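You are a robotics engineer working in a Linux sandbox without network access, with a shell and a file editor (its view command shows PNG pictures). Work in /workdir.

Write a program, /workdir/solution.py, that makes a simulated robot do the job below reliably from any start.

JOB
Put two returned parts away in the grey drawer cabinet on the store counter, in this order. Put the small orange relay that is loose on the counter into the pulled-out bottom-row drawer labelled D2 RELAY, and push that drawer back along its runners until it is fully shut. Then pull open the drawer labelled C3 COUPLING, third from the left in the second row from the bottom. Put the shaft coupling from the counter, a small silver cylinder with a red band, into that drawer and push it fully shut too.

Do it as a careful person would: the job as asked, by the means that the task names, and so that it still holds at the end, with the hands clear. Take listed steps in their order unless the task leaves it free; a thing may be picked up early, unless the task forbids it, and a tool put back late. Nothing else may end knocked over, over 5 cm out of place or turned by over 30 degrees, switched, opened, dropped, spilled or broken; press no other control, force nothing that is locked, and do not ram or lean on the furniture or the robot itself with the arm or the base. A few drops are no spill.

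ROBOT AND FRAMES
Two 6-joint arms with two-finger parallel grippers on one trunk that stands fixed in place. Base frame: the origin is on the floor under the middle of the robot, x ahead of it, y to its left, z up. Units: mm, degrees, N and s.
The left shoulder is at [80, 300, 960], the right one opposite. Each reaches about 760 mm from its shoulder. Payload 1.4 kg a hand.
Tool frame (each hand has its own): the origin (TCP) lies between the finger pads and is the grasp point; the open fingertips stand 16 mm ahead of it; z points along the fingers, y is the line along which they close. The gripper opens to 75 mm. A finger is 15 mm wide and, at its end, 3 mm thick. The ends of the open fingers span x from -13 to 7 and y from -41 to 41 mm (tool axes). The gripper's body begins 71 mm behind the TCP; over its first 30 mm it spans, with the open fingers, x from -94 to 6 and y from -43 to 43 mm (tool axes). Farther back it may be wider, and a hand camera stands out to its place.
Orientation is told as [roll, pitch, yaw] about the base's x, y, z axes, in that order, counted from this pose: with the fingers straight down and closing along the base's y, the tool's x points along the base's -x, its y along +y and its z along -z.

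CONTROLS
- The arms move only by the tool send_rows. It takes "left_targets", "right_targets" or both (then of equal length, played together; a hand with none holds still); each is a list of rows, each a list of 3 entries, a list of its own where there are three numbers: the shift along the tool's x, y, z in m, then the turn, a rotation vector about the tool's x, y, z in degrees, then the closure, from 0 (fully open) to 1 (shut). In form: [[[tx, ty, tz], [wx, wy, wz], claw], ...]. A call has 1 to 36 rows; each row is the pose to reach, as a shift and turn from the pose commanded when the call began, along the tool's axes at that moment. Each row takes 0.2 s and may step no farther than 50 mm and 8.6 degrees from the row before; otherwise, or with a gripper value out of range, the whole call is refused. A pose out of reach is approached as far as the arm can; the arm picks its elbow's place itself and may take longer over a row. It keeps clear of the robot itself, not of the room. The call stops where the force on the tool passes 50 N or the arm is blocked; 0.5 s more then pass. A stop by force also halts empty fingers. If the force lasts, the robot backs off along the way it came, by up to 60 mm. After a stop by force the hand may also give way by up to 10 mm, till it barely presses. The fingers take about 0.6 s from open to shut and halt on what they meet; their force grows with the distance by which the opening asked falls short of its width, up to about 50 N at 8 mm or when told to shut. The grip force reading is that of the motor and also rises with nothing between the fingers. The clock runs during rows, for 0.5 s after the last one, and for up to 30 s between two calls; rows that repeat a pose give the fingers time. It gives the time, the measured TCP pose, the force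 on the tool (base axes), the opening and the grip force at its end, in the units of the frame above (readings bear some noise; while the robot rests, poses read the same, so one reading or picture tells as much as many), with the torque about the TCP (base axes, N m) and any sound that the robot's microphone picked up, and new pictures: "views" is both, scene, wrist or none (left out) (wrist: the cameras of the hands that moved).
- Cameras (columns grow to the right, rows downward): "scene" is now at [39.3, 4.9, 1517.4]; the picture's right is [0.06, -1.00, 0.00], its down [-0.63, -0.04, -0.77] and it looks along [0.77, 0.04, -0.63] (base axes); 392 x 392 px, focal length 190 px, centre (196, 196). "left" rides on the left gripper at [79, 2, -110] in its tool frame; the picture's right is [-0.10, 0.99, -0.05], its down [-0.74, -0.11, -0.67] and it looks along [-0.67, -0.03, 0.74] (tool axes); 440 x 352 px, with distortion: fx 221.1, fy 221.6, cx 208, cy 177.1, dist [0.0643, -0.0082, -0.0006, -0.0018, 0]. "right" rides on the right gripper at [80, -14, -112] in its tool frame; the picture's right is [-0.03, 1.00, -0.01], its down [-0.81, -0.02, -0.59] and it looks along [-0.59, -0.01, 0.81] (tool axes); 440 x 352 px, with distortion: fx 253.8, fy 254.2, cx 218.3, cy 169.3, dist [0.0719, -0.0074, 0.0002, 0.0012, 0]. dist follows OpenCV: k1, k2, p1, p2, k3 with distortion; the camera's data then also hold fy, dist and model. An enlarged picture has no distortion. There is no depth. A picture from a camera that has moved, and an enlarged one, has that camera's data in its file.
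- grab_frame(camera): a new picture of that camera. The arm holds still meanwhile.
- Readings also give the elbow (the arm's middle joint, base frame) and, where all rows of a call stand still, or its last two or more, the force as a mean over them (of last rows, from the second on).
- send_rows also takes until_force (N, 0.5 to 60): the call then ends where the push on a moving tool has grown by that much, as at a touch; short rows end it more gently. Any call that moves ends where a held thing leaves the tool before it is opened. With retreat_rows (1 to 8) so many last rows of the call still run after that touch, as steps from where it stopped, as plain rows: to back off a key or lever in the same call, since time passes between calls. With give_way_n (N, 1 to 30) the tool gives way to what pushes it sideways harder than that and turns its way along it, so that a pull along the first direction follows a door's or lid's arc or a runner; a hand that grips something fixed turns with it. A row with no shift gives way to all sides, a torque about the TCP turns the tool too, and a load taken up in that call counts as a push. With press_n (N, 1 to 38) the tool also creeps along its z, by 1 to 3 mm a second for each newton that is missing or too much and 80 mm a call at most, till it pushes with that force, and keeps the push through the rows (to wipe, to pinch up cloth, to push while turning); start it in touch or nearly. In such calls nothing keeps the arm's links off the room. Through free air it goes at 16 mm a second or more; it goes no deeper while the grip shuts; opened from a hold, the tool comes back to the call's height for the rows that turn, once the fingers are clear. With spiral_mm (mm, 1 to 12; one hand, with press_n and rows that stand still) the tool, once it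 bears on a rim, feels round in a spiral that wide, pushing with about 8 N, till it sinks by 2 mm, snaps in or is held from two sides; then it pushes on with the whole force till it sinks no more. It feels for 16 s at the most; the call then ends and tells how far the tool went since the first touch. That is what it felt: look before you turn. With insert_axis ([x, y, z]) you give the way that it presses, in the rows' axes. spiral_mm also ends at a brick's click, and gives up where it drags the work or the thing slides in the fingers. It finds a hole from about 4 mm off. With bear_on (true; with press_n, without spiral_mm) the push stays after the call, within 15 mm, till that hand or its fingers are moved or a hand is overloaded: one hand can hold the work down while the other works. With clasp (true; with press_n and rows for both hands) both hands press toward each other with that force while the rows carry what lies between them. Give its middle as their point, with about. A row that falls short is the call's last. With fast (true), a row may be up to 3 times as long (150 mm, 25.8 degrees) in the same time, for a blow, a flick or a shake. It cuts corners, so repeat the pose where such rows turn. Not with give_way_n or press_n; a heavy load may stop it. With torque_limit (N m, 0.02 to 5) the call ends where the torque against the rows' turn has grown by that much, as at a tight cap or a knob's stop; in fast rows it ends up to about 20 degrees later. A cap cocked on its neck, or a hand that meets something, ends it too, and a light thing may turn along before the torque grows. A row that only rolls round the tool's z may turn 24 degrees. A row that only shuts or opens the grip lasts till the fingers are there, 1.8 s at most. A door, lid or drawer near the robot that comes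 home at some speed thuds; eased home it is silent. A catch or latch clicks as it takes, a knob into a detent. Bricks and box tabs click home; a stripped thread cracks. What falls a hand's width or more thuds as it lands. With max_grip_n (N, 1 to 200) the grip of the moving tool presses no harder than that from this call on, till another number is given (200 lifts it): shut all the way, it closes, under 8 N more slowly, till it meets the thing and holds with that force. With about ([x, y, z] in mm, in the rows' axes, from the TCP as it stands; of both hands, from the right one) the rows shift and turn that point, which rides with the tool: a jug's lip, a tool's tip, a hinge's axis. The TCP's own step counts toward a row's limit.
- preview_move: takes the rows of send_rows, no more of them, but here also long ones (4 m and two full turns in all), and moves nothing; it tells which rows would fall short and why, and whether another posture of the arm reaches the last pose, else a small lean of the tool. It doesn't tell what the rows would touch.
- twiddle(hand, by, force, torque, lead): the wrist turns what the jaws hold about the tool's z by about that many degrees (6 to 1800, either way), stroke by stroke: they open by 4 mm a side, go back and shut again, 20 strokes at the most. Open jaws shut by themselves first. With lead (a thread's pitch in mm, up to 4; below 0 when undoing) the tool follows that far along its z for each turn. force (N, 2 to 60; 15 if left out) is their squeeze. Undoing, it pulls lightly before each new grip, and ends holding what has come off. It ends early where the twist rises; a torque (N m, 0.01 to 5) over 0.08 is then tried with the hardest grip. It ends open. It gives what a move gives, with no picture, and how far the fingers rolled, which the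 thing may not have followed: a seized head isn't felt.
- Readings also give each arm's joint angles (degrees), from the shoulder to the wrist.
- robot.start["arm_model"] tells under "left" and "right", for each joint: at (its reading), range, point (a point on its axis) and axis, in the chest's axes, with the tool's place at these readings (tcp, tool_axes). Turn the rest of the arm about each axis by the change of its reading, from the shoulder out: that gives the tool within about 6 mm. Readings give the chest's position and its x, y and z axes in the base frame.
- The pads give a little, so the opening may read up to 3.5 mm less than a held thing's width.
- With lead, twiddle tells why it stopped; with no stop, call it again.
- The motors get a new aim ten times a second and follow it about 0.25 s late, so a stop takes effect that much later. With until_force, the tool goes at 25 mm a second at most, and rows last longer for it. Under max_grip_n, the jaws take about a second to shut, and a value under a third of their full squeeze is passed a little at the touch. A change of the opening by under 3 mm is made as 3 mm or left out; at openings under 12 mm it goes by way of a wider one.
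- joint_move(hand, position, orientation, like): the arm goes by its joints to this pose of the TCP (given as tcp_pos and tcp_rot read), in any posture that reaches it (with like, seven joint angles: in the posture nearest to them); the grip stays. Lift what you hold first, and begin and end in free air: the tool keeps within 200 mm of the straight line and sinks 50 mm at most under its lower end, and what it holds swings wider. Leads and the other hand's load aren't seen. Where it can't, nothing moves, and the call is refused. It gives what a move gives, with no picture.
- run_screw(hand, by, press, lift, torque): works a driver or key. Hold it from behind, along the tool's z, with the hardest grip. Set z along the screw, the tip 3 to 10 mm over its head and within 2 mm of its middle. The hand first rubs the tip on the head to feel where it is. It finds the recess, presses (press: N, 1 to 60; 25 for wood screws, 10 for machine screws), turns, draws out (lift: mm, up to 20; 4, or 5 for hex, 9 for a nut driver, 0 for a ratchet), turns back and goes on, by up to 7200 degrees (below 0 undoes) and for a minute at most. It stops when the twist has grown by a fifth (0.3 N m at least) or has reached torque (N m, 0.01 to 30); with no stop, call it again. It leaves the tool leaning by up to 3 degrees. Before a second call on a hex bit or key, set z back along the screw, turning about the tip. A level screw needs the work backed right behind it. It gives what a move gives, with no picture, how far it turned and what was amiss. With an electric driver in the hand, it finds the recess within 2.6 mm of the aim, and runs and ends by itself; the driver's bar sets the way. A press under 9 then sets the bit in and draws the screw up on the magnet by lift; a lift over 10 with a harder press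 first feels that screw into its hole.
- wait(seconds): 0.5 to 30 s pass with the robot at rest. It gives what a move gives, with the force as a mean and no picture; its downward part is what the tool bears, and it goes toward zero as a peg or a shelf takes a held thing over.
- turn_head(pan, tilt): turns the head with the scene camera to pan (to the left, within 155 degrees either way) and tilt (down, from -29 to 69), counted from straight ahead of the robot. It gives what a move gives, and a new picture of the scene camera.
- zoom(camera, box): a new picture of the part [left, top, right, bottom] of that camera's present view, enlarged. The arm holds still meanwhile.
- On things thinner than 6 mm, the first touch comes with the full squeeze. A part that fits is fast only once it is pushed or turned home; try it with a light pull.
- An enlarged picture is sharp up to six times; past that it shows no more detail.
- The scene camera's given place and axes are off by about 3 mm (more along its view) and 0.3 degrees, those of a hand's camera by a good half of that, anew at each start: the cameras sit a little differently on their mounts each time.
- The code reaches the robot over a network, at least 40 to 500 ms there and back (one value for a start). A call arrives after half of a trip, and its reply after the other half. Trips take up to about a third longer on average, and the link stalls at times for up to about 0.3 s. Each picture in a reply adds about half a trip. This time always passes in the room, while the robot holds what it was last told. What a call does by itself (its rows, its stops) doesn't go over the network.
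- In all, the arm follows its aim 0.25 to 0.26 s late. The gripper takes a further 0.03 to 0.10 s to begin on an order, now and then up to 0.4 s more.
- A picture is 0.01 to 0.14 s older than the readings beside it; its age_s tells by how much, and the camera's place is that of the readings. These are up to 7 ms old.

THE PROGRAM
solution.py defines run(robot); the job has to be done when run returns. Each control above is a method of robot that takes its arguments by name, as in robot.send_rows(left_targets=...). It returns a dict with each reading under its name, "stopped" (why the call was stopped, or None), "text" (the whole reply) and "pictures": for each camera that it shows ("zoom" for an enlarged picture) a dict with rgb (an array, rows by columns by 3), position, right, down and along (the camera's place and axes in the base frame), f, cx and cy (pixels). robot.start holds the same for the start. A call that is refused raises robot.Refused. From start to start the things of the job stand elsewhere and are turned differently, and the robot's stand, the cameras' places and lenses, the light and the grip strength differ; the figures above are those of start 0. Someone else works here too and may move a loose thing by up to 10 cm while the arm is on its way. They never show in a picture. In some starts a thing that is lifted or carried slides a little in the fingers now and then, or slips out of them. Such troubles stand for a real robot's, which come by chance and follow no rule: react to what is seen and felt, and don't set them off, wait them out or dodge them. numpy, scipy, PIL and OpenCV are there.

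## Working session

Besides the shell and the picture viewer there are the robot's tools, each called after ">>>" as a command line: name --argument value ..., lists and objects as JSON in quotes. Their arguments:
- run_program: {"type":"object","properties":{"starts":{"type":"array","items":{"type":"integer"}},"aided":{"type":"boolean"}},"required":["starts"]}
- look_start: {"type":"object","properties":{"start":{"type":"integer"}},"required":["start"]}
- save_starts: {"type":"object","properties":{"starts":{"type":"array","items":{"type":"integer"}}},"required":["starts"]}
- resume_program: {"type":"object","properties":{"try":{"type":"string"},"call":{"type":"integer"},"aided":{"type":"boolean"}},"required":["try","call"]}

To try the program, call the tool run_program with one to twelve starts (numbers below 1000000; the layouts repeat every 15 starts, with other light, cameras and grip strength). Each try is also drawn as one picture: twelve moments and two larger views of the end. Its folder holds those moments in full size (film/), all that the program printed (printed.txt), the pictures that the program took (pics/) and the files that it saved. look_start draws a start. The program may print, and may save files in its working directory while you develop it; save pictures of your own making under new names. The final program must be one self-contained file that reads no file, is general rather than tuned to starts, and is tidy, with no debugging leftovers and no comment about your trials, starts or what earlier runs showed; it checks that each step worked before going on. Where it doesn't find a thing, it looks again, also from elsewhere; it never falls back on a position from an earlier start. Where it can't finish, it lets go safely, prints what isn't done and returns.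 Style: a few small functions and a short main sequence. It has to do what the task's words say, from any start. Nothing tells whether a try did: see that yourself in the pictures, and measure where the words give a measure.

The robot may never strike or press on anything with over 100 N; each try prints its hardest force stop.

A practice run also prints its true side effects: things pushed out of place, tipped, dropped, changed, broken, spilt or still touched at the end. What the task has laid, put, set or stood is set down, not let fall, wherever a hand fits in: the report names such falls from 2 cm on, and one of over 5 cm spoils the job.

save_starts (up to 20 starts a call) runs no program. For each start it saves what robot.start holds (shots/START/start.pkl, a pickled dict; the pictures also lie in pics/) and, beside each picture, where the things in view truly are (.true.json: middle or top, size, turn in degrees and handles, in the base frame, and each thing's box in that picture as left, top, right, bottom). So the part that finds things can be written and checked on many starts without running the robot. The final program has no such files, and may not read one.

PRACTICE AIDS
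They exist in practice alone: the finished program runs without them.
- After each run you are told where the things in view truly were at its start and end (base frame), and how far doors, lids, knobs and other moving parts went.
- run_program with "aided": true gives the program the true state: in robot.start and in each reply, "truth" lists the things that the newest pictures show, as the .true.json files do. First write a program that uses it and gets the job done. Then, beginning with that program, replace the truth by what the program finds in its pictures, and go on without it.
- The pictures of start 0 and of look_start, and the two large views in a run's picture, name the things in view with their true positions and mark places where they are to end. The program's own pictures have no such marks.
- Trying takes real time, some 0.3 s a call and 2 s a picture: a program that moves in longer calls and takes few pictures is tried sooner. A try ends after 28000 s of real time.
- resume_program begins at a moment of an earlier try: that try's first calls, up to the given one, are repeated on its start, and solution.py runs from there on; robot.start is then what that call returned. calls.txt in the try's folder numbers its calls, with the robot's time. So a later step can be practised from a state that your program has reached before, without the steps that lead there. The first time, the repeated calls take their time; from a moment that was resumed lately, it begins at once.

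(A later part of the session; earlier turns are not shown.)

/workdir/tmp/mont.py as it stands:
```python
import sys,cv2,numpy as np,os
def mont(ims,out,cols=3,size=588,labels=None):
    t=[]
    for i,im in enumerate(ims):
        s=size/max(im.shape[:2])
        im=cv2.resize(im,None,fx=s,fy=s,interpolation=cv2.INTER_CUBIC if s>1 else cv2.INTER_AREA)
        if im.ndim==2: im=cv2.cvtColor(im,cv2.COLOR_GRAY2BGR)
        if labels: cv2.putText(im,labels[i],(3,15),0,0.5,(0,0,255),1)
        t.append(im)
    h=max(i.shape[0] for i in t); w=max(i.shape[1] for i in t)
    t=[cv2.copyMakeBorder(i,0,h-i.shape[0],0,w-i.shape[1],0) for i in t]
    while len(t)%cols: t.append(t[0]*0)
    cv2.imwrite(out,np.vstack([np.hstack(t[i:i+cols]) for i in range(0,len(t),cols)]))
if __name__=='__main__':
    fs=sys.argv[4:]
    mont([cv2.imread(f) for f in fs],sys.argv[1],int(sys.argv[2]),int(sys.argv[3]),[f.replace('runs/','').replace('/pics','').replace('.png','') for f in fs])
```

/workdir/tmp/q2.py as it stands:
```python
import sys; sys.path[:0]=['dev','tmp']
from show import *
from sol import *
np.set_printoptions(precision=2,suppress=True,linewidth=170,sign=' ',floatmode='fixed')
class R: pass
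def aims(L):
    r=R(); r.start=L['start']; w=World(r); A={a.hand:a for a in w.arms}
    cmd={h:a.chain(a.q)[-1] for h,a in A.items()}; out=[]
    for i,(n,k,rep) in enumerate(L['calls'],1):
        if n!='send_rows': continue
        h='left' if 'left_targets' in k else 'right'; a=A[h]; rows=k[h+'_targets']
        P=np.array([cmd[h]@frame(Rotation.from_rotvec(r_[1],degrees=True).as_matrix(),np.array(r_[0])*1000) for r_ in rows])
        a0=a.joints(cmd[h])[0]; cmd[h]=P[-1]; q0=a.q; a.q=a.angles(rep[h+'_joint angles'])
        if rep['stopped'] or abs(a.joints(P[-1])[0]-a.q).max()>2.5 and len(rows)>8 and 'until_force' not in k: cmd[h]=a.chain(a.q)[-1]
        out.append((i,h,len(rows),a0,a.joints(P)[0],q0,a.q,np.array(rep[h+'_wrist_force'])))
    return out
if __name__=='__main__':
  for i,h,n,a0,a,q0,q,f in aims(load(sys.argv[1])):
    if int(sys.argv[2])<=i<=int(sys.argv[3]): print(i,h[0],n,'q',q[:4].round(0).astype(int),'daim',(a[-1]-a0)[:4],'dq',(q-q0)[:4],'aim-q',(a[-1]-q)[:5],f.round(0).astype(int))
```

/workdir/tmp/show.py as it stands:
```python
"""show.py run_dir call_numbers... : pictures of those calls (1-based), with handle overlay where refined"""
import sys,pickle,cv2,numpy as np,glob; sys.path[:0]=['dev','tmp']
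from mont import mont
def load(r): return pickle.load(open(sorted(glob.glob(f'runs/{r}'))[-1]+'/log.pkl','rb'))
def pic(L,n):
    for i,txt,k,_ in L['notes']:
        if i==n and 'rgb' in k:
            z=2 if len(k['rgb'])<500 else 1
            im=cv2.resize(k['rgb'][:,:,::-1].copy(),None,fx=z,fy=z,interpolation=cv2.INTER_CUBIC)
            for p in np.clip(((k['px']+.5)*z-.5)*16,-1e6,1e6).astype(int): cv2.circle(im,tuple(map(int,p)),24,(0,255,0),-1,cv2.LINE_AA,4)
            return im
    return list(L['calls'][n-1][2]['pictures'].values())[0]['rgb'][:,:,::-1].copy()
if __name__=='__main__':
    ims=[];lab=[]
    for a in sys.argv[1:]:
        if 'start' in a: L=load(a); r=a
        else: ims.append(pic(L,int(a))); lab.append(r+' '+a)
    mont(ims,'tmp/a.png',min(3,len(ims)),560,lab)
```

```bash
cd /workdir && grep -E '^(209|158) sight' runs/018_start102/notes.txt runs/018_start124/notes.txt; grep -E '^(15[3-9]|16[0-9]|17[0-9]) ' runs/018_start131/notes.txt | grep -v 'look\|TROUBLE' | cut -c1-175 | head -30; python3 tmp/q2.py 018_start131 156 161 | cut -c1-170; python3 tmp/show.py 018_start102 209 018_start124 158; python3 -c "
import cv2; im=cv2.imread('tmp/a.png'); cv2.imwrite('tmp/a.png',cv2.resize(im,None,fx=.75,fy=.75,interpolation=cv2.INTER_AREA))"
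```

```text
runs/018_start124/notes.txt:158 sight [0.4 -7.1 -4.4]
153 move [-186.1 -157.7 28.1] [1.5 -0.4 1.7] 2 [-0.1 -0.0 -0.953]
154 gripped 33.10
155 move [-196.1 -163.7 57.7] [-3.2 -0.711 -8.4] 0 [-3.2 -0.711 -8.4]
156 move [-228.3 -180.2 94.2] [-3.0 -1.3 -7.1] 0 [-3.0 -1.3 -7.1]
156 travel right [28.6 58.6 -63.9 88.0 4.2 58.0] [10.6 -20.6 -2.3 7.4 0.0 0.0] [57.1 67.8 68.3 68.2 67.2 64.8 60.1 52.4 9.3]
157 RESYNC [-0.4 -0.2 -0.2 6.1 0.6 0.5]
158 SETBACK right hand out of reach, approached as far as the arm can
158 release [133.1 -45.0 24.1 3.1 44.4] [40689.4 90406.8 18284.1] [42.0 24.8 3.6 3.7 3.8] [1.6 4.3 13.1 15.1 17.5] [18, 21, 19, 1, 22]
158 travel right [22.0 36.0 -27.6 -22.3 8.7 2.2] [16.0 -26.7 -4.2 8.3 0.0 0.0] [3.3 54.5 61.5 65.4 67.1 67.2 66.0 63.3 31.5]
159 SETBACK right hand out of reach, approached as far as the arm can
159 release [133.1 -45.0 24.1 3.1 44.4] [40689.4 90406.8 18284.1] [42.0 24.8 3.6 3.7 3.8] [1.6 4.3 13.1 15.1 17.5] [18, 21, 19, 1, 22]
159 travel right [22.0 36.0 -27.6 -22.3 8.7 2.2] [-3.5 -25.4 17.4 -6.1 0.0 0.0] [49.6 57.7 63.3 66.4 67.6 67.5 66.2 56.7 31.5]
160 RESYNC [0.3 -24.0 61.0 -47.8 -2.6 -0.1]
161 refine 53 59 0.16 7.62 [-6.9 10.9 -4.5] [735.3 171.3 892.8 6.7 0.994 1.081]
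161 sight [3.3 1.3 -0.4]
161 inhand [-2.0 -0.1 2.7]
168 move [-66.9 -193.1 290.6] [-2.2 2.7 17.7] 5 [6.4 5.7 30.7]
175 move [-13.7 -193.1 220.1] [13.7 -0.1 24.9] 5 [12.7 1.088 26.5]
176 SETBACK stopped in row 22 (right hand): the arm was blocked; the commanded pose is now the measured one
176 release [133.1 -45.0 24.1 3.1 44.4] [40689.4 90406.8 18284.1] [42.0 24.8 3.6 3.7 3.8] [1.6 4.3 13.1 15.1 17.5] [18, 21, 19, 1, 22]
176 travel right [22.0 36.0 -27.6 -22.3 8.7 2.2] [44.9 -44.8 44.7 -10.4 0.0 -0.0] [3.1 49.3 62.0 67.8 69.5 69.7 68.7 65.5 31.5]
177 SETBACK right hand out of reach, approached as far as the arm can
177 release [133.1 -45.0 24.1 3.1 44.4] [40689.4 90406.8 18284.1] [42.0 24.8 3.6 3.7 3.8] [1.6 4.3 13.1 15.1 17.5] [18, 21, 19, 1, 22]
177 travel right [22.0 36.0 -27.6 -22.3 8.7 2.2] [-5.2 -35.9 45.0 -9.3 0.0 0.0] [40.3 54.0 63.0 67.4 68.9 69.0 67.8 53.9 31.5]
178 SETBACK right hand out of reach, approached as far as the arm can
178 release [133.1 -45.0 24.1 3.1 44.4] [40689.4 90406.8 18284.1] [42.0 24.8 3.6 3.7 3.8] [1.6 4.3 13.1 15.1 17.5] [18, 21, 19, 1, 22]
178 travel right [22.0 36.0 -27.6 -22.3 8.7 2.2] [-4.6 -34.2 45.0 -10.5 0.0 0.0] [43.3 55.6 63.6 67.5 68.9 68.9 67.7 53.0 31.5]
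179 travel right [14.8 28.3 -9.0 12.4 -0.2 0.856] [-14.0 -21.8 45.0 -8.4 0.0 0.0] [46.7 55.4 61.6 65.3 67.1 67.6 62.5 58.8 58.6]
156 r 11 q [ 31  20   2  11] daim [-0.36 -9.12  5.61  4.71] dq [-0.30 -9.50  5.00  4.30] aim-q [-0.14 -1.37  0.32 -0.67  0.07] [ 4  4 -2]
157 r 31 q [ 29  60 -64  82] daim [ -2.42  40.90 -67.32  77.87] dq [ -2.20  39.70 -66.80  71.10] aim-q [-0.35 -0.17 -0.20  6.10  0.61] [-1  1 -2]
158 r 7 q [ 28  56 -55  82] daim [-0.18  3.45  0.35  6.00] dq [-0.30 -3.80  9.20  0.10] aim-q [ 0.12  7.25 -8.85  5.90 -2.13] [ 3  3  4]
159 r 36 q [ 36  50 -72  81] daim [  0.10 -27.46  27.07 -92.47] dq [  7.70  -6.10 -16.60  -0.70] aim-q [ -7.48 -14.11  34.81 -85.86   2.51] [ 3  2 -1]
160 r 30 q [ 21  61 -89  25] daim [ -14.34   -9.63   36.52 -100.51] dq [-14.60  11.00 -17.50 -56.30] aim-q [  0.26 -24.02  60.95 -47.76  -2.63] [-2  0 -1]
```

View /workdir/tmp/a.png

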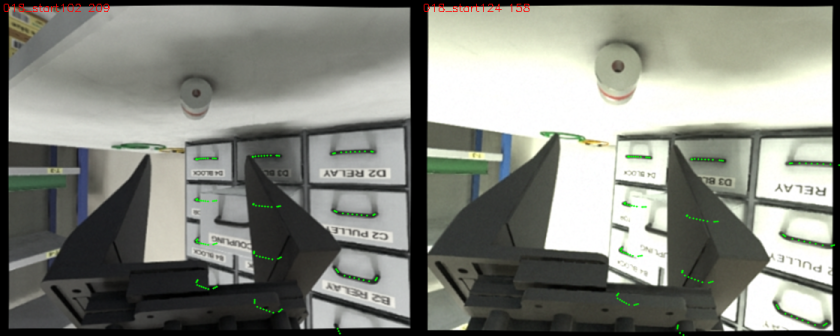

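```bash
cd /workdir && wc -l dev/core.py && sed -n 1,270p dev/core.py
```

```text
947 dev/core.py
"""Put a relay and a shaft coupling away in two drawers of the grey cabinet.

The cabinet's grid of handles is the reference for everything: it places the cabinet in the head
camera's pictures, and corrects the arms' readings in those of the hand cameras. All poses are
planned in the cabinet frame: origin on the counter below the shut handle of D2, x into the
cabinet, y to the left, z up. Units are mm and degrees.
"""
from collections import namedtuple
from contextlib import contextmanager, suppress
from functools import cached_property
from itertools import permutations, product

import cv2
import numpy as np
from numpy.linalg import inv, norm
from scipy.ndimage import map_coordinates
from scipy.optimize import differential_evolution, least_squares
from scipy.spatial import cKDTree
from scipy.spatial.transform import Rotation

# The cabinet at its nominal size; its true proportions are measured.
Drawer = namedtuple('Drawer', 'name row column stock')  # stock: half sides of boxes that cover a stock part
D2, C3 = Drawer('D2', 0, 1, ((14, 11),)), Drawer('C3', 1, 2, ((15, 6), (12, 12), (6, 15)))
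COUNTER, TRAVEL, TUBE, FLOOR = 850, 150, 3.6, 18.5
EFFORTS = 0, 20, 30, 30  # N, for each try at a drawer's stop
CELLS = np.array([[(0, 150 * (1 - column), 110 * row) for column in range(4)] for row in range(4)])
ROOF = np.vstack([CELLS[3] + (x, 0, 120) for x in (70, 110, 150)])
HANDLE = np.array([0, 0, 56])
BOW = HANDLE + np.array([(x, side * y, 0) for side in (1, -1) for x, y in
                         ((0, 3), (0, 9), (0.45, 16), (9, 24.8), (14, 26.4), (19, 28))])
BOW_RUN = np.array([(x, side * y, 0) for side in (1, -1) for x, y in 3 * [(0, 1)] + 3 * [(1, 0.3)]])
HANDLE_BOX = (-4, -28, 52), (28, 28, 60)
FIXED_BOXES = [((-2000, -2000, -900), (2000, 2000, 0)), ((28, -2000, 0), (900, 2000, 2000))]  # counter, cabinets
DRAWER_BOXES = [HANDLE_BOX, ((28, -68, 14), (32, 68, 111)), ((32, -66, 14), (200, 66, FLOOR)),  # front, floor
                ((32, 62, 14), (200, 66, 77)), ((32, -66, 14), (200, -62, 77))]  # sides

# The loose parts: nominal size standing, then in each way of lying.
Part = namedtuple('Part', 'name pose size standing')
SIZES = {'relay': [(28, 22, 38), (38, 28, 22), (38, 22, 28)], 'coupling': [(31, 31, 36), (36, 31, 31)]}
LATTICE = np.array(list(product((-0.5, 0, 0.5), repeat=3)))

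# The arm: link offsets, and its shape as spheres (x, y, z, radius) by link.
AHEAD = np.array([[0, 0, 1.0], [0, 1, 0], [-1, 0, 0]])  # tool axes with the fingers level
LINKS = [(0, 0, 0), (20, 0, 0), (0, 0, 264), (245, 0, 60), (74, 0, 0), (0, 0, 0)]
WRIST_TO_TCP = np.array([166.3, 0, -44])
HOME = np.array([0, 5, -2.5, 87.5, 0, 0])  # the posture at which the TCP's read place is true
# How far the joints trail their command: at the least, more at full stretch, and by the sag there.
FRICTION, STRAIN, SAG = np.array([(0.35, 0.15, 0.35, 0.4, 0.3, 0.3), (0, 0.85, 0.2, 0, 0, 0), (0, 0.3, 0.1, 0.1, 0, 0)])
PLAY = np.array([0.15, 0, 0, 0, 0.05, 0.05])  # of the joints that gravity does not hold to one side
SPHERES = {1: [(0, 0, z, 42) for z in (60, 130, 200, 264)],
           2: [(x, 0, 60, 40) for x in (40, 110, 180, 245)],
           3: [(37, 0, 25, 35), (74, 0, 65, 42)],
           6: [(-44, 0, z, 32) for z in (-110, -130, -150, -170)] + [(83, 0, -122, 20)]
           + [(x, -4, x / 4 - 129, 8) for x in range(-10, 60, 13)]
           + list(product((3, -28, -60, -92), range(-39, 40, 13), (-74, -87), [4]))}
FINGER = [((4.5, 2.5, 16), (-7.5, 2.5, 16)), ((6.5, 9, -16), (-44, 9, -13)),  # edges of its back
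          ((9, 26, -57), (-98, 26, -56)), ((10, 26, -70), (-98, 26, -70))]
TRUNK_BOXES = [((-400, -440, -900), (166, 440, -97)), ((-200, -40, -97), (0, 40, 700)),  # from the chest: table, mast
               ((0, 246, -97), (122, 354, 54)), ((0, -354, -97), (122, -246, 54))]  # shoulders

# The estimated state: cabinet x, y, z, yaw, width and height factors; the head camera's error;
# for each arm, the errors of its joints, its place and its camera's place.
HEAD, ARM = slice(6, 12), {'left': slice(12, 24), 'right': slice(24, 36)}
SPREAD = np.array([99, 99, 25, 9, 0.1, 0.1] + 3 * [4] + 3 * [0.3] + 2 * (3 * [0.8] + 3 * [2.6] + 3 * [3] + 3 * [1.7]))
DRIFT = np.array([0.15, 0.2, 0.2, 0.25, 0.25, 0.2] + 3 * [0.3] + 3 * [0])


class Setback(Exception):
    """A step did not work and may be tried again."""


# ---------------------------------------------------------------- geometry

def stack(*values):
    return np.stack(np.broadcast_arrays(*values), -1).astype(float)


def turn(axes, *angles):
    angles = stack(*angles)
    turns = Rotation.from_euler(axes, angles.reshape(-1, len(axes)), degrees=True)
    return turns.as_matrix().reshape(*angles.shape[:-1], 3, 3)


def frame(axes, origin):
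    pose = np.zeros(np.broadcast_shapes(np.shape(axes)[:-2], np.shape(origin)[:-1]) + (4, 4))
    pose[..., :3, :3], pose[..., :3, 3], pose[..., 3, 3] = axes, origin, 1
    return pose


def shifted(pose, shift):
    return frame(pose[..., :3, :3], pose[..., :3, 3] + shift)


def transform(pose, points):
    return points @ pose[..., :3, :3].swapaxes(-1, -2) + pose[..., None, :3, 3]


def between(start, end):
    """Shift and rotation vector from one pose to another, in the axes of the first."""
    step = inv(start) @ end
    return step[..., :3, 3], Rotation.from_matrix(step[..., :3, :3]).as_rotvec(degrees=True)


def heading_of(pose):
    return np.degrees(np.arctan2(-pose[0, 1], pose[1, 1]))


def cabinet_pose(state):
    return frame(turn('z', state[..., 3]), state[..., :3])


def box_gaps(boxes, centres, radii):
    """Least distance from a set of spheres to each box; negative inside it."""
    centres, gaps = np.ascontiguousarray(np.moveaxis(centres, -1, -2), np.float32), []
    for low, high in np.float32(boxes)[..., None]:
        beyond = np.maximum(low - centres, centres - high)
        gaps.append((norm(beyond.clip(0), axis=-2) + beyond.max(-2).clip(None, 0) - radii).min(-1))
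    return np.stack(gaps, -1)


def lack(wanted, have):
    return np.maximum(wanted - have, 0) ** 2


def cramped(gaps, room):
    """A cost for gaps below the wanted room, which rises steeply near a touch."""
    return (lack(room, gaps) + 1000 * lack(4, gaps)).sum(-1)


def cheapest(cost, *bounds):
    """The arguments, within their bounds, for which a vectorised cost is lowest."""
    return differential_evolution(lambda x: cost(*x), bounds, popsize=25, maxiter=40, tol=0.002, seed=0,
                                  polish=False, vectorized=True, updating='deferred').x


# ---------------------------------------------------------------- pictures

class View:
    """An undistorted picture; correct(pose, state) turns its camera's read pose into the true one."""

    def __init__(self, world, picture, correct):
        self.world, self.correct, self.rgb = world, correct, np.ascontiguousarray(picture['rgb'])
        self.focal = np.array([picture['f'], picture.get('fy', picture['f'])])
        self.centre = np.array([picture['cx'], picture['cy']]) - 0.5
        self.read = frame(np.transpose([picture[k] for k in ('right', 'down', 'along')]), picture['position'])
        if picture.get('dist') is not None:
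            lens = np.vstack([np.c_[np.diag(self.focal), self.centre], (0, 0, 1)])
            self.rgb = cv2.undistort(self.rgb, lens, np.array(picture['dist'], float))
        self.grey = cv2.GaussianBlur(self.rgb.mean(2, dtype=np.float32), (0, 0), 0.6) + 8

    def pose(self, state=None):
        state = self.world.state if state is None else state
        return inv(cabinet_pose(state)) @ self.correct(self.read, state)

    def project(self, points, state=None):
        """Pixels of points in the cabinet frame, and pixels per mm there."""
        local = transform(inv(self.pose(state)), points)
        gain = self.focal / np.maximum(local[..., 2:], 1)
        return local[..., :2] * gain + self.centre, gain[..., :1]

    def on_level(self, pixels, height):
        """Where the rays through these pixels meet a level plane."""
        pose = self.pose()
        rays = stack(*((pixels - self.centre) / self.focal).T, 1) @ pose[:3, :3].T
        return pose[:3, 3] + rays * (height - pose[2, 3]) / np.minimum(rays[..., 2:], -1e-3)

    def bows(self, cells, state=None):
        """Pixels along the handles of these cells, and the tube's radius across each."""
        scale = self.world.scale(state)[..., None, :]
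        points = (cells[:, None] + BOW).reshape(-1, 3) * scale
        pixels, gain = self.project(points, state)
        run = self.project(points + np.tile(BOW_RUN, (len(cells), 1)), state)[0] - pixels
        across = run[..., ::-1] * (1, -1) / (norm(run, axis=-1, keepdims=True) + 1e-9)
        stretch = np.hypot(1, ((pixels - self.centre) / self.focal * across).sum(-1, keepdims=True))
        return pixels, across * np.maximum(TUBE * gain * stretch, 1)

    def tube(self, pixels, radius):
        """How clearly a short dark tube of that radius, and no long gap, passes through each pixel."""
        def grey(along, *across):
            spots = np.array([pixels + along * radius[..., ::-1] * (1, -1) + k * radius for k in across])
            return map_coordinates(self.grey, [spots[..., 1], spots[..., 0]], order=1, cval=8)

        ends = np.maximum(grey(-12, -0.8, 0, 0.8).min(0), grey(12, -0.8, 0, 0.8).min(0))
        return np.log(np.minimum(grey(0, -1.7, 1.7).min(0), ends) / grey(0, -0.5, 0, 0.5).max(0)).clip(0)

    @cached_property
    def blobs(self):
        """The middles of the dark blobs that may be handles."""
        _, _, stats, middles = cv2.connectedComponentsWithStats(np.uint8(self.grey < 0.6 * surroundings(self.grey, 13)))
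        width, height = stats[:, 2:4].T / self.focal[0]
        return cKDTree(middles[(width > 0.03) & (width < 0.3) & (height < width) & (height > 0.12 * width)])

    def matches(self, states):
        """For each state, about how many handles it puts on a dark blob."""
        pixels, gain = self.project((self.world.shut() + BOW.mean(0)) * self.world.scale(states)[:, None], states)
        return np.exp(-(self.blobs.query(pixels)[0] / gain[..., 0] / 12) ** 2).sum(1)

    @cached_property
    def redness(self):
        red, green, blue = np.float32(self.rgb / np.percentile(self.rgb, 75, axis=(0, 1))).transpose(2, 0, 1)
        return (red - np.maximum(green, blue)) / (red + 0.1)

    def red_patches(self, mask):
        """The pixels of each patch of the mask that has some strong red in it."""
        labels = cv2.connectedComponents(surroundings(np.uint8(mask), 3))[1]
        return [np.argwhere(labels == n)[:, ::-1] for n in np.flatnonzero(np.bincount(labels[self.redness > 0.28]) > 20)]


def surroundings(image, size):
    return cv2.morphologyEx(image, cv2.MORPH_CLOSE, np.ones((size, size)))


def find_grid(view):
    """Rough state of the cabinet that is not blue, from the dark blobs that line up as its handles, or None."""
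    blue = view.rgb[..., 2] > 1.4 * view.rgb[..., 0] + 15
    blobs, old, best = view.blobs.data, view.world.state, (9, None)
    for first in CELLS[1:3, 0] + BOW.mean(0):
        for left, right in permutations(transform(cabinet_pose(old), view.on_level(blobs, first[2])), 2):
            span = (left - right) / 450
            yaw, wide = np.degrees(np.arctan2(-span[0], span[1])), norm(span)
            if not (0.6 < wide < 1.5 and np.cos(np.radians(yaw - old[3])) > 0.7):
                continue
            high = wide * np.linspace(0.82, 1.22, 21)
            origin = left - (first * stack(1, wide, high)) @ turn('z', yaw).T
            states = stack(*origin.T, yaw, wide, high, *old[6:])
            score = view.matches(states)
            if score.max() > best[0]:
                roof = view.project(ROOF * stack(wide, wide, high)[:, None], states)[0]
                score -= 30 * map_coordinates(blue, roof.T[::-1], order=0).mean(0)
                best = max(best, (score.max(), states[score.argmax()]), key=lambda b: b[0])
    note('grid', len(blobs), best[0])  # dev
    return best[1]


def body(part):
    """Points that cover a part."""
    points = LATTICE * part.size
    if part.name == 'coupling' and part.standing:
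        points[:, :2] /= norm(2 * LATTICE[:, :2], axis=1, keepdims=True).clip(1)
    return transform(part.pose, points)


def outline(part, eye):
    """Points whose hull is what shows of a part: the whole relay, or the near side of the band."""
    if part.name == 'relay':
        return body(part)
    centre, axis = part.pose[:3, 3], part.pose[:3, 2 if part.standing else 0]
    side = np.cross(axis, eye - centre)
    side *= part.size[1] / 2 / norm(side)
    angle = np.radians(np.linspace(-69, 69, 13))[:, None]
    arc = centre + np.sin(angle) * side + np.cos(angle) * np.cross(side, axis)
    return np.vstack([arc + 4.2 * axis, arc - 4.2 * axis])


def fit_part(view, name, pixels):
    """Yield (misfit, part) for each way in which the part could rest on the counter and cover the pixels."""
    angle = np.linspace(0, 2 * np.pi, 24, endpoint=False)
    normals, eye = np.array([np.cos(angle), np.sin(angle)]), view.pose()[:3, 3]
    extent, guess = (pixels @ normals).max(0) + 1, view.on_level(pixels.mean(0), 18)
    for nominal, yaw in product(SIZES[name], (20, 70, 110, 160)):
        def part(p):
            size = nominal * p[3:] * view.world.scale().mean()
            return Part(name, frame(turn('z', p[2]), (*p[:2], size[2] / 2)), size, nominal == SIZES[name][0])

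        def misfit(p):
            shown, gain = view.project(outline(part(p), eye))
            return np.r_[((shown @ normals).max(0) - extent) / gain.mean(), 15 * (p[3:] - 1), (p[2] - yaw) / 200]

        fit = least_squares(misfit, [*guess[:2], yaw, 1, 1, 1], x_scale=[1, 1, 5, 0.05, 0.05, 0.05], max_nfev=15)
        yield fit.cost + (0 if part(fit.x).standing else 1.5), part(fit.x)
```

```bash
cd /workdir && sed -n 271,620p dev/core.py
```

```text
def find_part(view, name):
    """The named part as it rests on the counter in this view, or None."""
    mask, fits = view.redness > 0.11, []
    if name == 'relay':
        blue = np.float32(view.rgb[..., 2])
        solid = surroundings(np.uint8(mask | (blue < 0.52 * surroundings(blue, 91))), 3)
        mask = mask | cv2.morphologyEx(solid, cv2.MORPH_OPEN, cv2.getStructuringElement(cv2.MORPH_ELLIPSE, (5, 5)))
    for pixels in view.red_patches(mask):
        spot = view.on_level(pixels.mean(0), 18)
        if spot[0] > -600 and -520 < spot[1] < 350 and view.world.gaps(spot[None], loose=False).min() > 5:
            fits += fit_part(view, name, pixels)
    misfit, part = min(fits, key=lambda fit: fit[0], default=(np.inf, None))
    note('part', misfit, name, *([part.pose[:3, 3], heading_of(part.pose), part.size, part.standing] if part else []))  # dev
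    return part if misfit < 25 else None


def sight_part(view, part):
    """How far the part's red top and sides show from where they are expected, or None if they are not near."""
    (middle, above), gain = view.project(transform(part.pose, np.array([(0, 0, 0), (0, 0, 1)])))
    up = (above - middle) / norm(above - middle)
    directions = np.transpose([up, up[::-1] * (1, -1), up[::-1] * (-1, 1)])
    expected = (view.project(outline(part, view.pose()[:3, 3]))[0] @ directions).max(0)
    for pixels in view.red_patches(view.redness > 0.18):
        top, one_side, other_side = errors = ((pixels @ directions).max(0) + 0.5 - expected) / gain[0]
        note('sight', errors)  # dev
        if abs(errors).max() < 20 and abs(one_side + other_side) < 6:
            return view.pose()[:3, :2] @ directions @ (np.clip(top, -8, 4), one_side / 2, other_side / 2)
        if (norm(pixels - middle, axis=1) < 12 * gain[0]).sum() > 20:
            return np.zeros(3)  # it is there, but partly hidden or in line with the other part
    return None


# ---------------------------------------------------------------- the workplace

class World:
    """What is known of the cabinet, the loose parts and the errors of the robot's readings."""

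    def __init__(self, robot):
        self.robot, self.scene = robot, robot.start['pictures']['scene']
        self.out, self.depth = {D2: TRAVEL, C3: 0}, 1.0  # how far the drawers stand out; their length factor
        self.loose, self.left_at = {}, {}  # the parts to keep clear of; where parts left the fingers
        self.state, self.cov = np.zeros(len(SPREAD)), np.diag(SPREAD ** 2)
        self.arms = [Arm(self, hand) for hand in ARM]

    def scale(self, state=None):
        return stack(self.depth, *(self.state if state is None else state).T[4:6])

    def at(self, drawer, point, out=None):
        """Where a point of the nominal drawer is, at its present or the given extension."""
        out = self.out[drawer] if out is None else out
        return (CELLS[drawer.row, drawer.column] + point) * self.scale() - (out, 0, 0)

    def gaps(self, points, radii=0, loose=True):
        """Least distance from a set of spheres to each obstacle."""
        boxes = [FIXED_BOXES * self.scale(), (self.shut()[:, None] + HANDLE_BOX) * self.scale()]
        for drawer in (drawer for drawer, out in self.out.items() if out > 5):
            stock = [((103 - a, y - b, FLOOR), (103 + a, y + b, 57)) for a, b in drawer.stock for y in (-30, 30)]
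            boxes.append(self.at(drawer, DRAWER_BOXES + stock))
        boxes += [[(body(part).min(0), body(part).max(0))] for part in self.loose.values() if loose]
        return box_gaps(np.concatenate(boxes), points, radii)

    def picture(self, low, high, tiles=1):
        """An enlarged view, from the head, of the space between two corners."""
        def correct(read, state):
            return read @ frame(turn('xyz', *state[..., HEAD].T[3:]), state[..., HEAD][..., :3])

        pixels = View(self, self.scene, correct).project(np.array(list(product(*zip(low, high)))))[0]
        full = len(self.scene['rgb'])
        side = int(np.clip(np.ptp(pixels, axis=0).max() / tiles, full / 6, full // tiles))
        corner = np.clip((pixels.min(0) + pixels.max(0) - side * tiles) / 2, 0, full - side * tiles)
        lefts, tops = (range(int(c), int(c) + side * tiles, side) for c in corner)
        shots = [[self.robot.zoom(camera='scene', box=[x, y, x + side, y + side])['pictures']['zoom']
                  for x in lefts] for y in tops]
        rgb = np.vstack([np.hstack([shot['rgb'] for shot in row]) for row in shots])
        return View(self, {**shots[0][0], 'rgb': rgb}, correct)

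    def shut(self):
        return np.delete(CELLS.reshape(-1, 3), [4 * d.row + d.column for d in self.out if self.out[d]], 0)

    def fit(self, view, state):
        """Fit the state to the shut drawers' handles; its support grows with the points that agree."""
        cells, weights = self.shut(), np.linalg.cholesky(inv(self.cov))
        for reach in (5, 3.5, 2.5, 1.5):
            pixels, radius = view.bows(cells, state)
            offsets = np.linspace(-reach, reach, 51)[:, None]
            score = view.tube(pixels + offsets[..., None] * radius, radius)
            share = (score - 0.5 * score.max(0)).clip(1e-9) * (abs(offsets - offsets[score.argmax(0), 0]) < 1)
            seen = pixels + radius * ((share * offsets).sum(0) / share.sum(0))[:, None]

            def errors(x):
                across = ((view.bows(cells, x)[0] - seen) * radius).sum(1) / (radius ** 2).sum(1)
                return TUBE * across[score.max(0) > 0.25]

            fit = least_squares(lambda x: np.r_[np.arctan(errors(x) / reach) * 2, (x - self.state) @ weights],
                                state, x_scale=SPREAD, max_nfev=8)
            state = fit.x
        note('refine', (abs(errors(state)) < 1.5).sum(), len(errors(state)), np.median(np.r_[0, abs(errors(state))]), norm((state - self.state) @ weights), view.pose(state)[:3, 3] - view.pose()[:3, 3], state[:6], view=view, state=state)  # dev
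        support = np.sign(1.5 - abs(errors(state))).sum() - norm((state - self.state) @ weights) ** 2
        return support, state, inv(fit.jac.T @ fit.jac)

    def refine(self, view, needed, *guesses):
        """Take on the best fit from the present state or these guesses, if it has the needed support."""
        support, state, cov = max((self.fit(view, x) for x in guesses or [self.state]), key=lambda fit: fit[0])
        if support >= needed:
            self.state, self.cov = state, cov
        return support >= needed

    def survey(self, pan):
        """Turn the head that way and locate the cabinet whose drawer D2 is pulled out."""
        self.state = np.r_[turn('z', pan) @ (680, 0, COUNTER), pan, 1, 1, 0 * SPREAD[6:]]
        self.out[D2] = TRAVEL
        self.clear_view()
        self.scene = self.robot.turn_head(pan=pan, tilt=40)['pictures']['scene']
        state = find_grid(self.picture((0, -600, 0), (0, 600, 400), 3))
        if state is None:
            raise Setback('the grey cabinet is not in sight')
        # One camera cannot tell size from distance: begin with a counter in proportion to the cabinet.
        eye, spread = np.array(self.scene['position']), np.diag(SPREAD)
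        factor = eye[2] / (COUNTER * state[4:6].mean() + eye[2] - state[2])
        self.state[:6] = *(eye + factor * (state[:3] - eye)), state[3], *(factor * state[4:6])
        spread[2] += COUNTER * spread[4:6].mean(0)
        for arm in self.arms:
            errors = spread[ARM[arm.hand], ARM[arm.hand]]
            errors[6:9, :6] = (arm.chain(HOME)[-1] - arm.chain(HOME, errors[:6])[-1])[:, :3, 3].T
        self.cov = spread @ spread.T
        self.clear_view()
        x, y = (cabinet_pose(self.state) @ (-100, -75, 0, 1))[:2]
        self.scene = self.robot.turn_head(pan=float(np.degrees(np.arctan2(y, x))), tilt=42)['pictures']['scene']
        if not self.refine(self.picture((0, -350, 40), (0, 200, 400), 2), 90) or self.measure(D2) < 40:
            raise Setback('no cabinet with D2 pulled out is in sight')
        self.depth = np.clip(self.out[D2] / (0.98 * TRAVEL), 0.88, 1.14)

    def measure(self, drawer):
        """How far the drawer stands out, from where its handle is seen."""
        self.clear_view()
        view = self.picture(self.at(drawer, HANDLE - (0, 45, 0), 185), self.at(drawer, HANDLE + (30, 45, 0), 0))
        outs = np.arange(-6, 180, 0.25)
        cells = CELLS[drawer.row, drawer.column] - stack(outs / self.depth, 0, 0)
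        score = view.tube(*view.bows(cells)).clip(0, 0.8).reshape(len(outs), -1).mean(1)
        if score.max() < 0.25:
            raise Setback(f'the handle of {drawer.name} is not in sight')
        share = (score - 0.75 * score.max()).clip(0) * (abs(outs - outs[score.argmax()]) < 6)
        self.out[drawer] = np.average(outs, weights=share)
        note('out', drawer.name, self.out[drawer], score.max())  # dev
        return self.out[drawer]

    def look_for(self, name):
        """The part, if the head sees it in front of the cabinet or farther round; else None."""
        self.clear_view()
        for low, high, tiles in (((-440, -300, 0), (0, 100, 0), 2), ((-560, -520, 0), (20, 350, 0), 3)):
            view = self.picture(low, high, tiles)
            self.loose = {other: part for other in SIZES if (part := find_part(view, other))}
            if name in self.loose:
                return self.loose.pop(name)
        return None

    def holds(self, drawer, name):
        """Whether the part left the fingers over the open drawer and has not come down on the counter."""
        over = name in self.left_at and abs(self.left_at[name] - self.at(drawer, (100, 0, 0)))[:2].max() < 100
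        return over and not self.look_for(name)

    def clear_view(self):
        for arm in self.arms:
            arm.park()


# ---------------------------------------------------------------- the arms

class Arm:
    """One arm; its joint angles count from upper arm upright, forearm and fingers level ahead."""

    def __init__(self, world, hand):
        self.world, self.hand, self.side = world, hand, 1 if hand == 'left' else -1
        start = world.robot.start
        self.chest = np.array(start['chest position'])
        self.base = self.chest + (60, 300 * self.side, 0)
        self.low, self.high = np.sort(self.angles(np.transpose(start['arm_model'][hand]['range'])), 0)
        self.q = self.aim = self.angles(start[hand + '_joint angles'])
        self.width, self.claw, self.play = start[hand + '_grip_width'], 0.0, 0
        self.held = None  # the part in the fingers, with its pose in the tool frame

    def angles(self, reading):
        return (np.delete(reading, 2, -1) - (0, 0, 90, 0, 90, 0)) * (-self.side, 1, 1, 1, self.side, -self.side)

    def chain(self, q, error=np.zeros(9)):
        """Base frame poses of the six links and the tool."""
        poses = [frame(np.eye(3), self.base + error[..., 6:9])]
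        for axis, link, angle in zip('zyyyzx', LINKS, (q + error[..., :6]).T):
            poses.append(poses[-1] @ frame(turn(axis, angle), link))
        return poses[1:] + [poses[-1] @ frame(AHEAD, WRIST_TO_TCP)]

    def links(self, q):
        """True poses of the six links and the tool in the cabinet frame."""
        return inv(cabinet_pose(self.world.state)) @ self.chain(q, self.world.state[ARM[self.hand]])

    @property
    def pose(self):
        return self.links(self.q + self.play)[-1]

    def joints(self, pose):
        """Joint angles for a tool pose, and the reach or joint travel that they leave spare."""
        error, pose = self.world.state[ARM[self.hand]], cabinet_pose(self.world.state) @ pose
        axes = pose[..., :3, :3] @ AHEAD.T
        x, y, z = (pose[..., :3, 3] - axes @ WRIST_TO_TCP - self.base - error[6:9]).T
        heading = np.arctan2(y, x)
        pitch, yaw, roll = Rotation.from_matrix(turn('z', -np.degrees(heading)) @ axes).as_euler('YZX').T
        out, up = np.hypot(x, y) - LINKS[1][0] - LINKS[4][0] * np.cos(pitch), z + LINKS[4][0] * np.sin(pitch)
        upper, fore, span = norm(LINKS[2]), norm(LINKS[3]), np.hypot(out, up)
        bend = np.arccos(np.clip((span ** 2 - upper ** 2 - fore ** 2) / (2 * upper * fore), -1, 0.98))
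        shoulder = np.arctan2(out, up) - np.arctan2(fore * np.sin(bend), upper + fore * np.cos(bend))
        elbow = bend - np.arctan2(LINKS[3][0], LINKS[3][2])
        q = np.degrees(stack(heading, shoulder, elbow, pitch - shoulder - elbow, yaw, roll)) - error[:6]
        spare = np.minimum(upper + fore - span - 2, 2 * np.minimum(q - self.low, self.high - q).min(-1))
        return q.clip(self.low, self.high), spare

    def spheres(self, q, opening):
        """Centres and radii of spheres that cover the arm, its hand and what that holds."""
        edges = np.vstack([np.linspace(a, b, n) for a, b, n in zip(FINGER, FINGER[1:], (5, 6, 2))])
        finger = np.vstack([*np.linspace(edges[:, 0], edges[:, 1], 4), *(edges * (1, 0, 1))]) + (0, opening / 2, 0)
        points = np.vstack([finger, finger * (1, -1, 1), *(body(self.held) if self.held else ())])
        shape = [(i, np.array(s, float)) for i, s in (*SPHERES.items(), (6, np.pad(points, ((0, 0), (0, 1)))))]
        links = self.links(q)
        return (np.concatenate([transform(links[i], s[:, :3]) for i, s in shape], -2),
                np.concatenate([s[:, 3] for _, s in shape]))

    def gaps(self, q, opening):
        """The gaps between the arm and each obstacle, and between its hand and the trunk."""
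        centres, radii = self.spheres(q, opening)
        hand = transform(cabinet_pose(self.world.state), centres[..., radii < 35, :]) - self.chest
        return np.concatenate([self.world.gaps(centres, radii), box_gaps(TRUNK_BOXES, hand, radii[radii < 35])], -1)

    def cost(self, pose, opening, room):
        """A cost for tool poses that are cramped or hard to reach."""
        q, spare = self.joints(pose)
        return cramped(self.gaps(q, opening), room) + 10 * cramped(spare[..., None], 8) + 0.002 * q[..., 4] ** 2

    def fits(self, pose, opening, room=0):
        q, spare = self.joints(pose)
        return spare > 0 and self.gaps(q, opening).min() > room

    def send(self, aims, **options):
        """Command these joint angles, a row each; tell the force on the tool at the end."""
        shifts, turns = between(self.chain(self.aim)[-1], self.chain(aims)[-1])
        rows = [[(s / 1000).round(6).tolist(), t.round(4).tolist(), self.claw] for s, t in zip(shifts, turns)]
        reply = self.world.robot.send_rows(**{self.hand + '_targets': rows}, **options)
        q, self.width = self.angles(reply[self.hand + '_joint angles']), reply[self.hand + '_grip_width']
        self.q, self.play = q, (self.play + self.q - q).clip(-PLAY, PLAY)
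        trouble = reply['stopped'] or next((key for key in reply if 'out of reach' in key), None)
        self.aim = self.q if trouble else aims[-1]
        if trouble: note('TROUBLE', reply['text'][:300])  # dev
        if self.held and self.width < 10:
            trouble = f'the {self.held.name} slipped out of the fingers'
            self.let_go()
        if trouble and 'until_force' not in options:
            raise Setback(trouble)
        return norm(reply[self.hand + '_wrist_force'])

    def follow(self, path, speed, **options):
        """Run along a path of joint angles, easing in and out and leading the joints' friction."""
        stretch = norm(self.chain(path)[3][:, :2, 3] - self.base[:2], axis=1, keepdims=True) / 500
        lead = (FRICTION + stretch * STRAIN) * np.tanh(np.gradient(path, axis=0) * len(path) / 0.3) - stretch * SAG
        path = np.vstack([self.aim, (path + lead)[1:].clip(self.low, self.high)])
        tool = self.chain(path)[-1]
        shifts, turns = between(tool[:-1], tool[1:])
        way = np.r_[0, np.maximum(norm(shifts, axis=1), 6 * norm(turns, axis=1)).cumsum()]
        phase = np.linspace(0, np.pi, int(way[-1] * np.pi / 2 / (0.2 * speed)) + 2)[1:]
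        aims = stack(*(np.interp(way[-1] * (1 - np.cos(phase)) / 2, way, joint) for joint in path.T))
        for first in range(0, len(aims), 36):
            self.send(aims[first:first + 36], **options)

    def travel(self, goal):
        """Go to these joint angles, round whatever is in the way."""
        def path(*detour):
            way = np.linspace(0, 1, 17)[:, None]
            return self.q + way * (goal - self.q) + np.sin(np.pi * way) * stack(*detour, 0, 0)[..., None, :]

        def cost(*detour):
            q = path(*detour)[:, 1:-1].reshape(-1, 6)
            limits = lack(3, np.minimum(q - self.low, self.high - q)).sum(1) + lack(-60, q[:, 2])
            crowding = cramped(self.gaps(q, self.width), 60 if self.held else 45) + 30 * limits
            return crowding.reshape(-1, 15).sum(1) + norm(detour, axis=0) ** 2 + 100

        route = path(*cheapest(cost, *4 * [(-45, 45)]))
        note('travel', self.hand, goal, route[8] - (route[0] + route[-1]) / 2, self.gaps(route, self.width).min(1)[::2])  # dev
        self.follow(route, 150 if self.held else 210)
        if abs(self.aim - self.q).max() > 2.5:
            note('RESYNC', self.aim - self.q)  # dev
            self.aim = self.q

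    def move(self, goal, within=4, speed=70, **options):
        """Go straight to a tool pose, then correct until the tool is within so many mm of it."""
        shift, spin = between(self.pose, goal)
        way = np.linspace(0, 1, 12)[:, None]
        path = self.joints(self.pose @ frame(Rotation.from_rotvec(way * spin, degrees=True).as_matrix(), way * shift))[0]
        self.follow(path, speed, **options)
        first = self.pose[:3, 3] - goal[:3, 3]  # dev
        for _ in range(6):
            if norm(between(self.pose, goal)[0]) < within:
                break
            self.send((self.aim + (path[-1:] - self.q - self.play).clip(-0.5, 0.5)).clip(self.low, self.high))
        note('move', goal[:3, 3], first, _, self.pose[:3, 3] - goal[:3, 3], pose=self.pose, state=self.world.state)  # dev
        return norm(between(self.pose, goal)[0])

    def nudge(self, step, effort):
        """Go on in such small steps until the tool is held up, with at least that force."""
        least = np.inf
        for _ in range(25):
            before = self.pose
            force = self.send(np.array([self.aim + self.joints(shifted(before, step))[0] - self.joints(before)[0]]),
                              until_force=25)
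            least, gain = min(least, force), (self.pose - before)[:3, 3] @ step / (step @ step)
            note('nudge', (self.pose - before)[:3, 3], force)  # dev
            if force > 32 or force > effort and (gain < 0.3 or force > least + 9):
                break

    @contextmanager
    def reaching(self, *poses):
        """Go through these poses to the last, and come back the same way whatever happens there."""
        way_back = []
        try:
            for pose in poses:
                way_back.append(self.pose)
                if self.move(pose, within=2 if pose is poses[-1] else 3, speed=50) > 15:
                    raise Setback('the hand is held up on its way')
            yield
        finally:
            for pose in reversed(way_back):
                self.move(pose, within=10, speed=50)

    def grip(self, opening):
        self.claw = float(np.clip(1 - opening / 75, 0, 1))
        self.send(np.array(2 * [self.aim]), max_grip_n=35)

    def let_go(self):
        self.world.left_at[self.held.name], self.held = self.pose[:3, 3], None
        self.grip(self.width + 9)

    def look(self, lost=False):
        """Take a picture from the hand and correct the arm by it; when lost, search widely first."""
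        world, errors = self.world, ARM[self.hand]
        picture = world.robot.grab_frame(camera=self.hand)['pictures'][self.hand]

        def correct(read, state):
            error, mount = state[..., errors], inv(self.chain(self.q)[-1]) @ read
            return self.chain(self.q + self.play, error)[-1] @ shifted(mount, error[..., 9:])

        view = View(world, picture, correct)
        world.cov[errors, errors] += np.diag(DRIFT ** 2)
```

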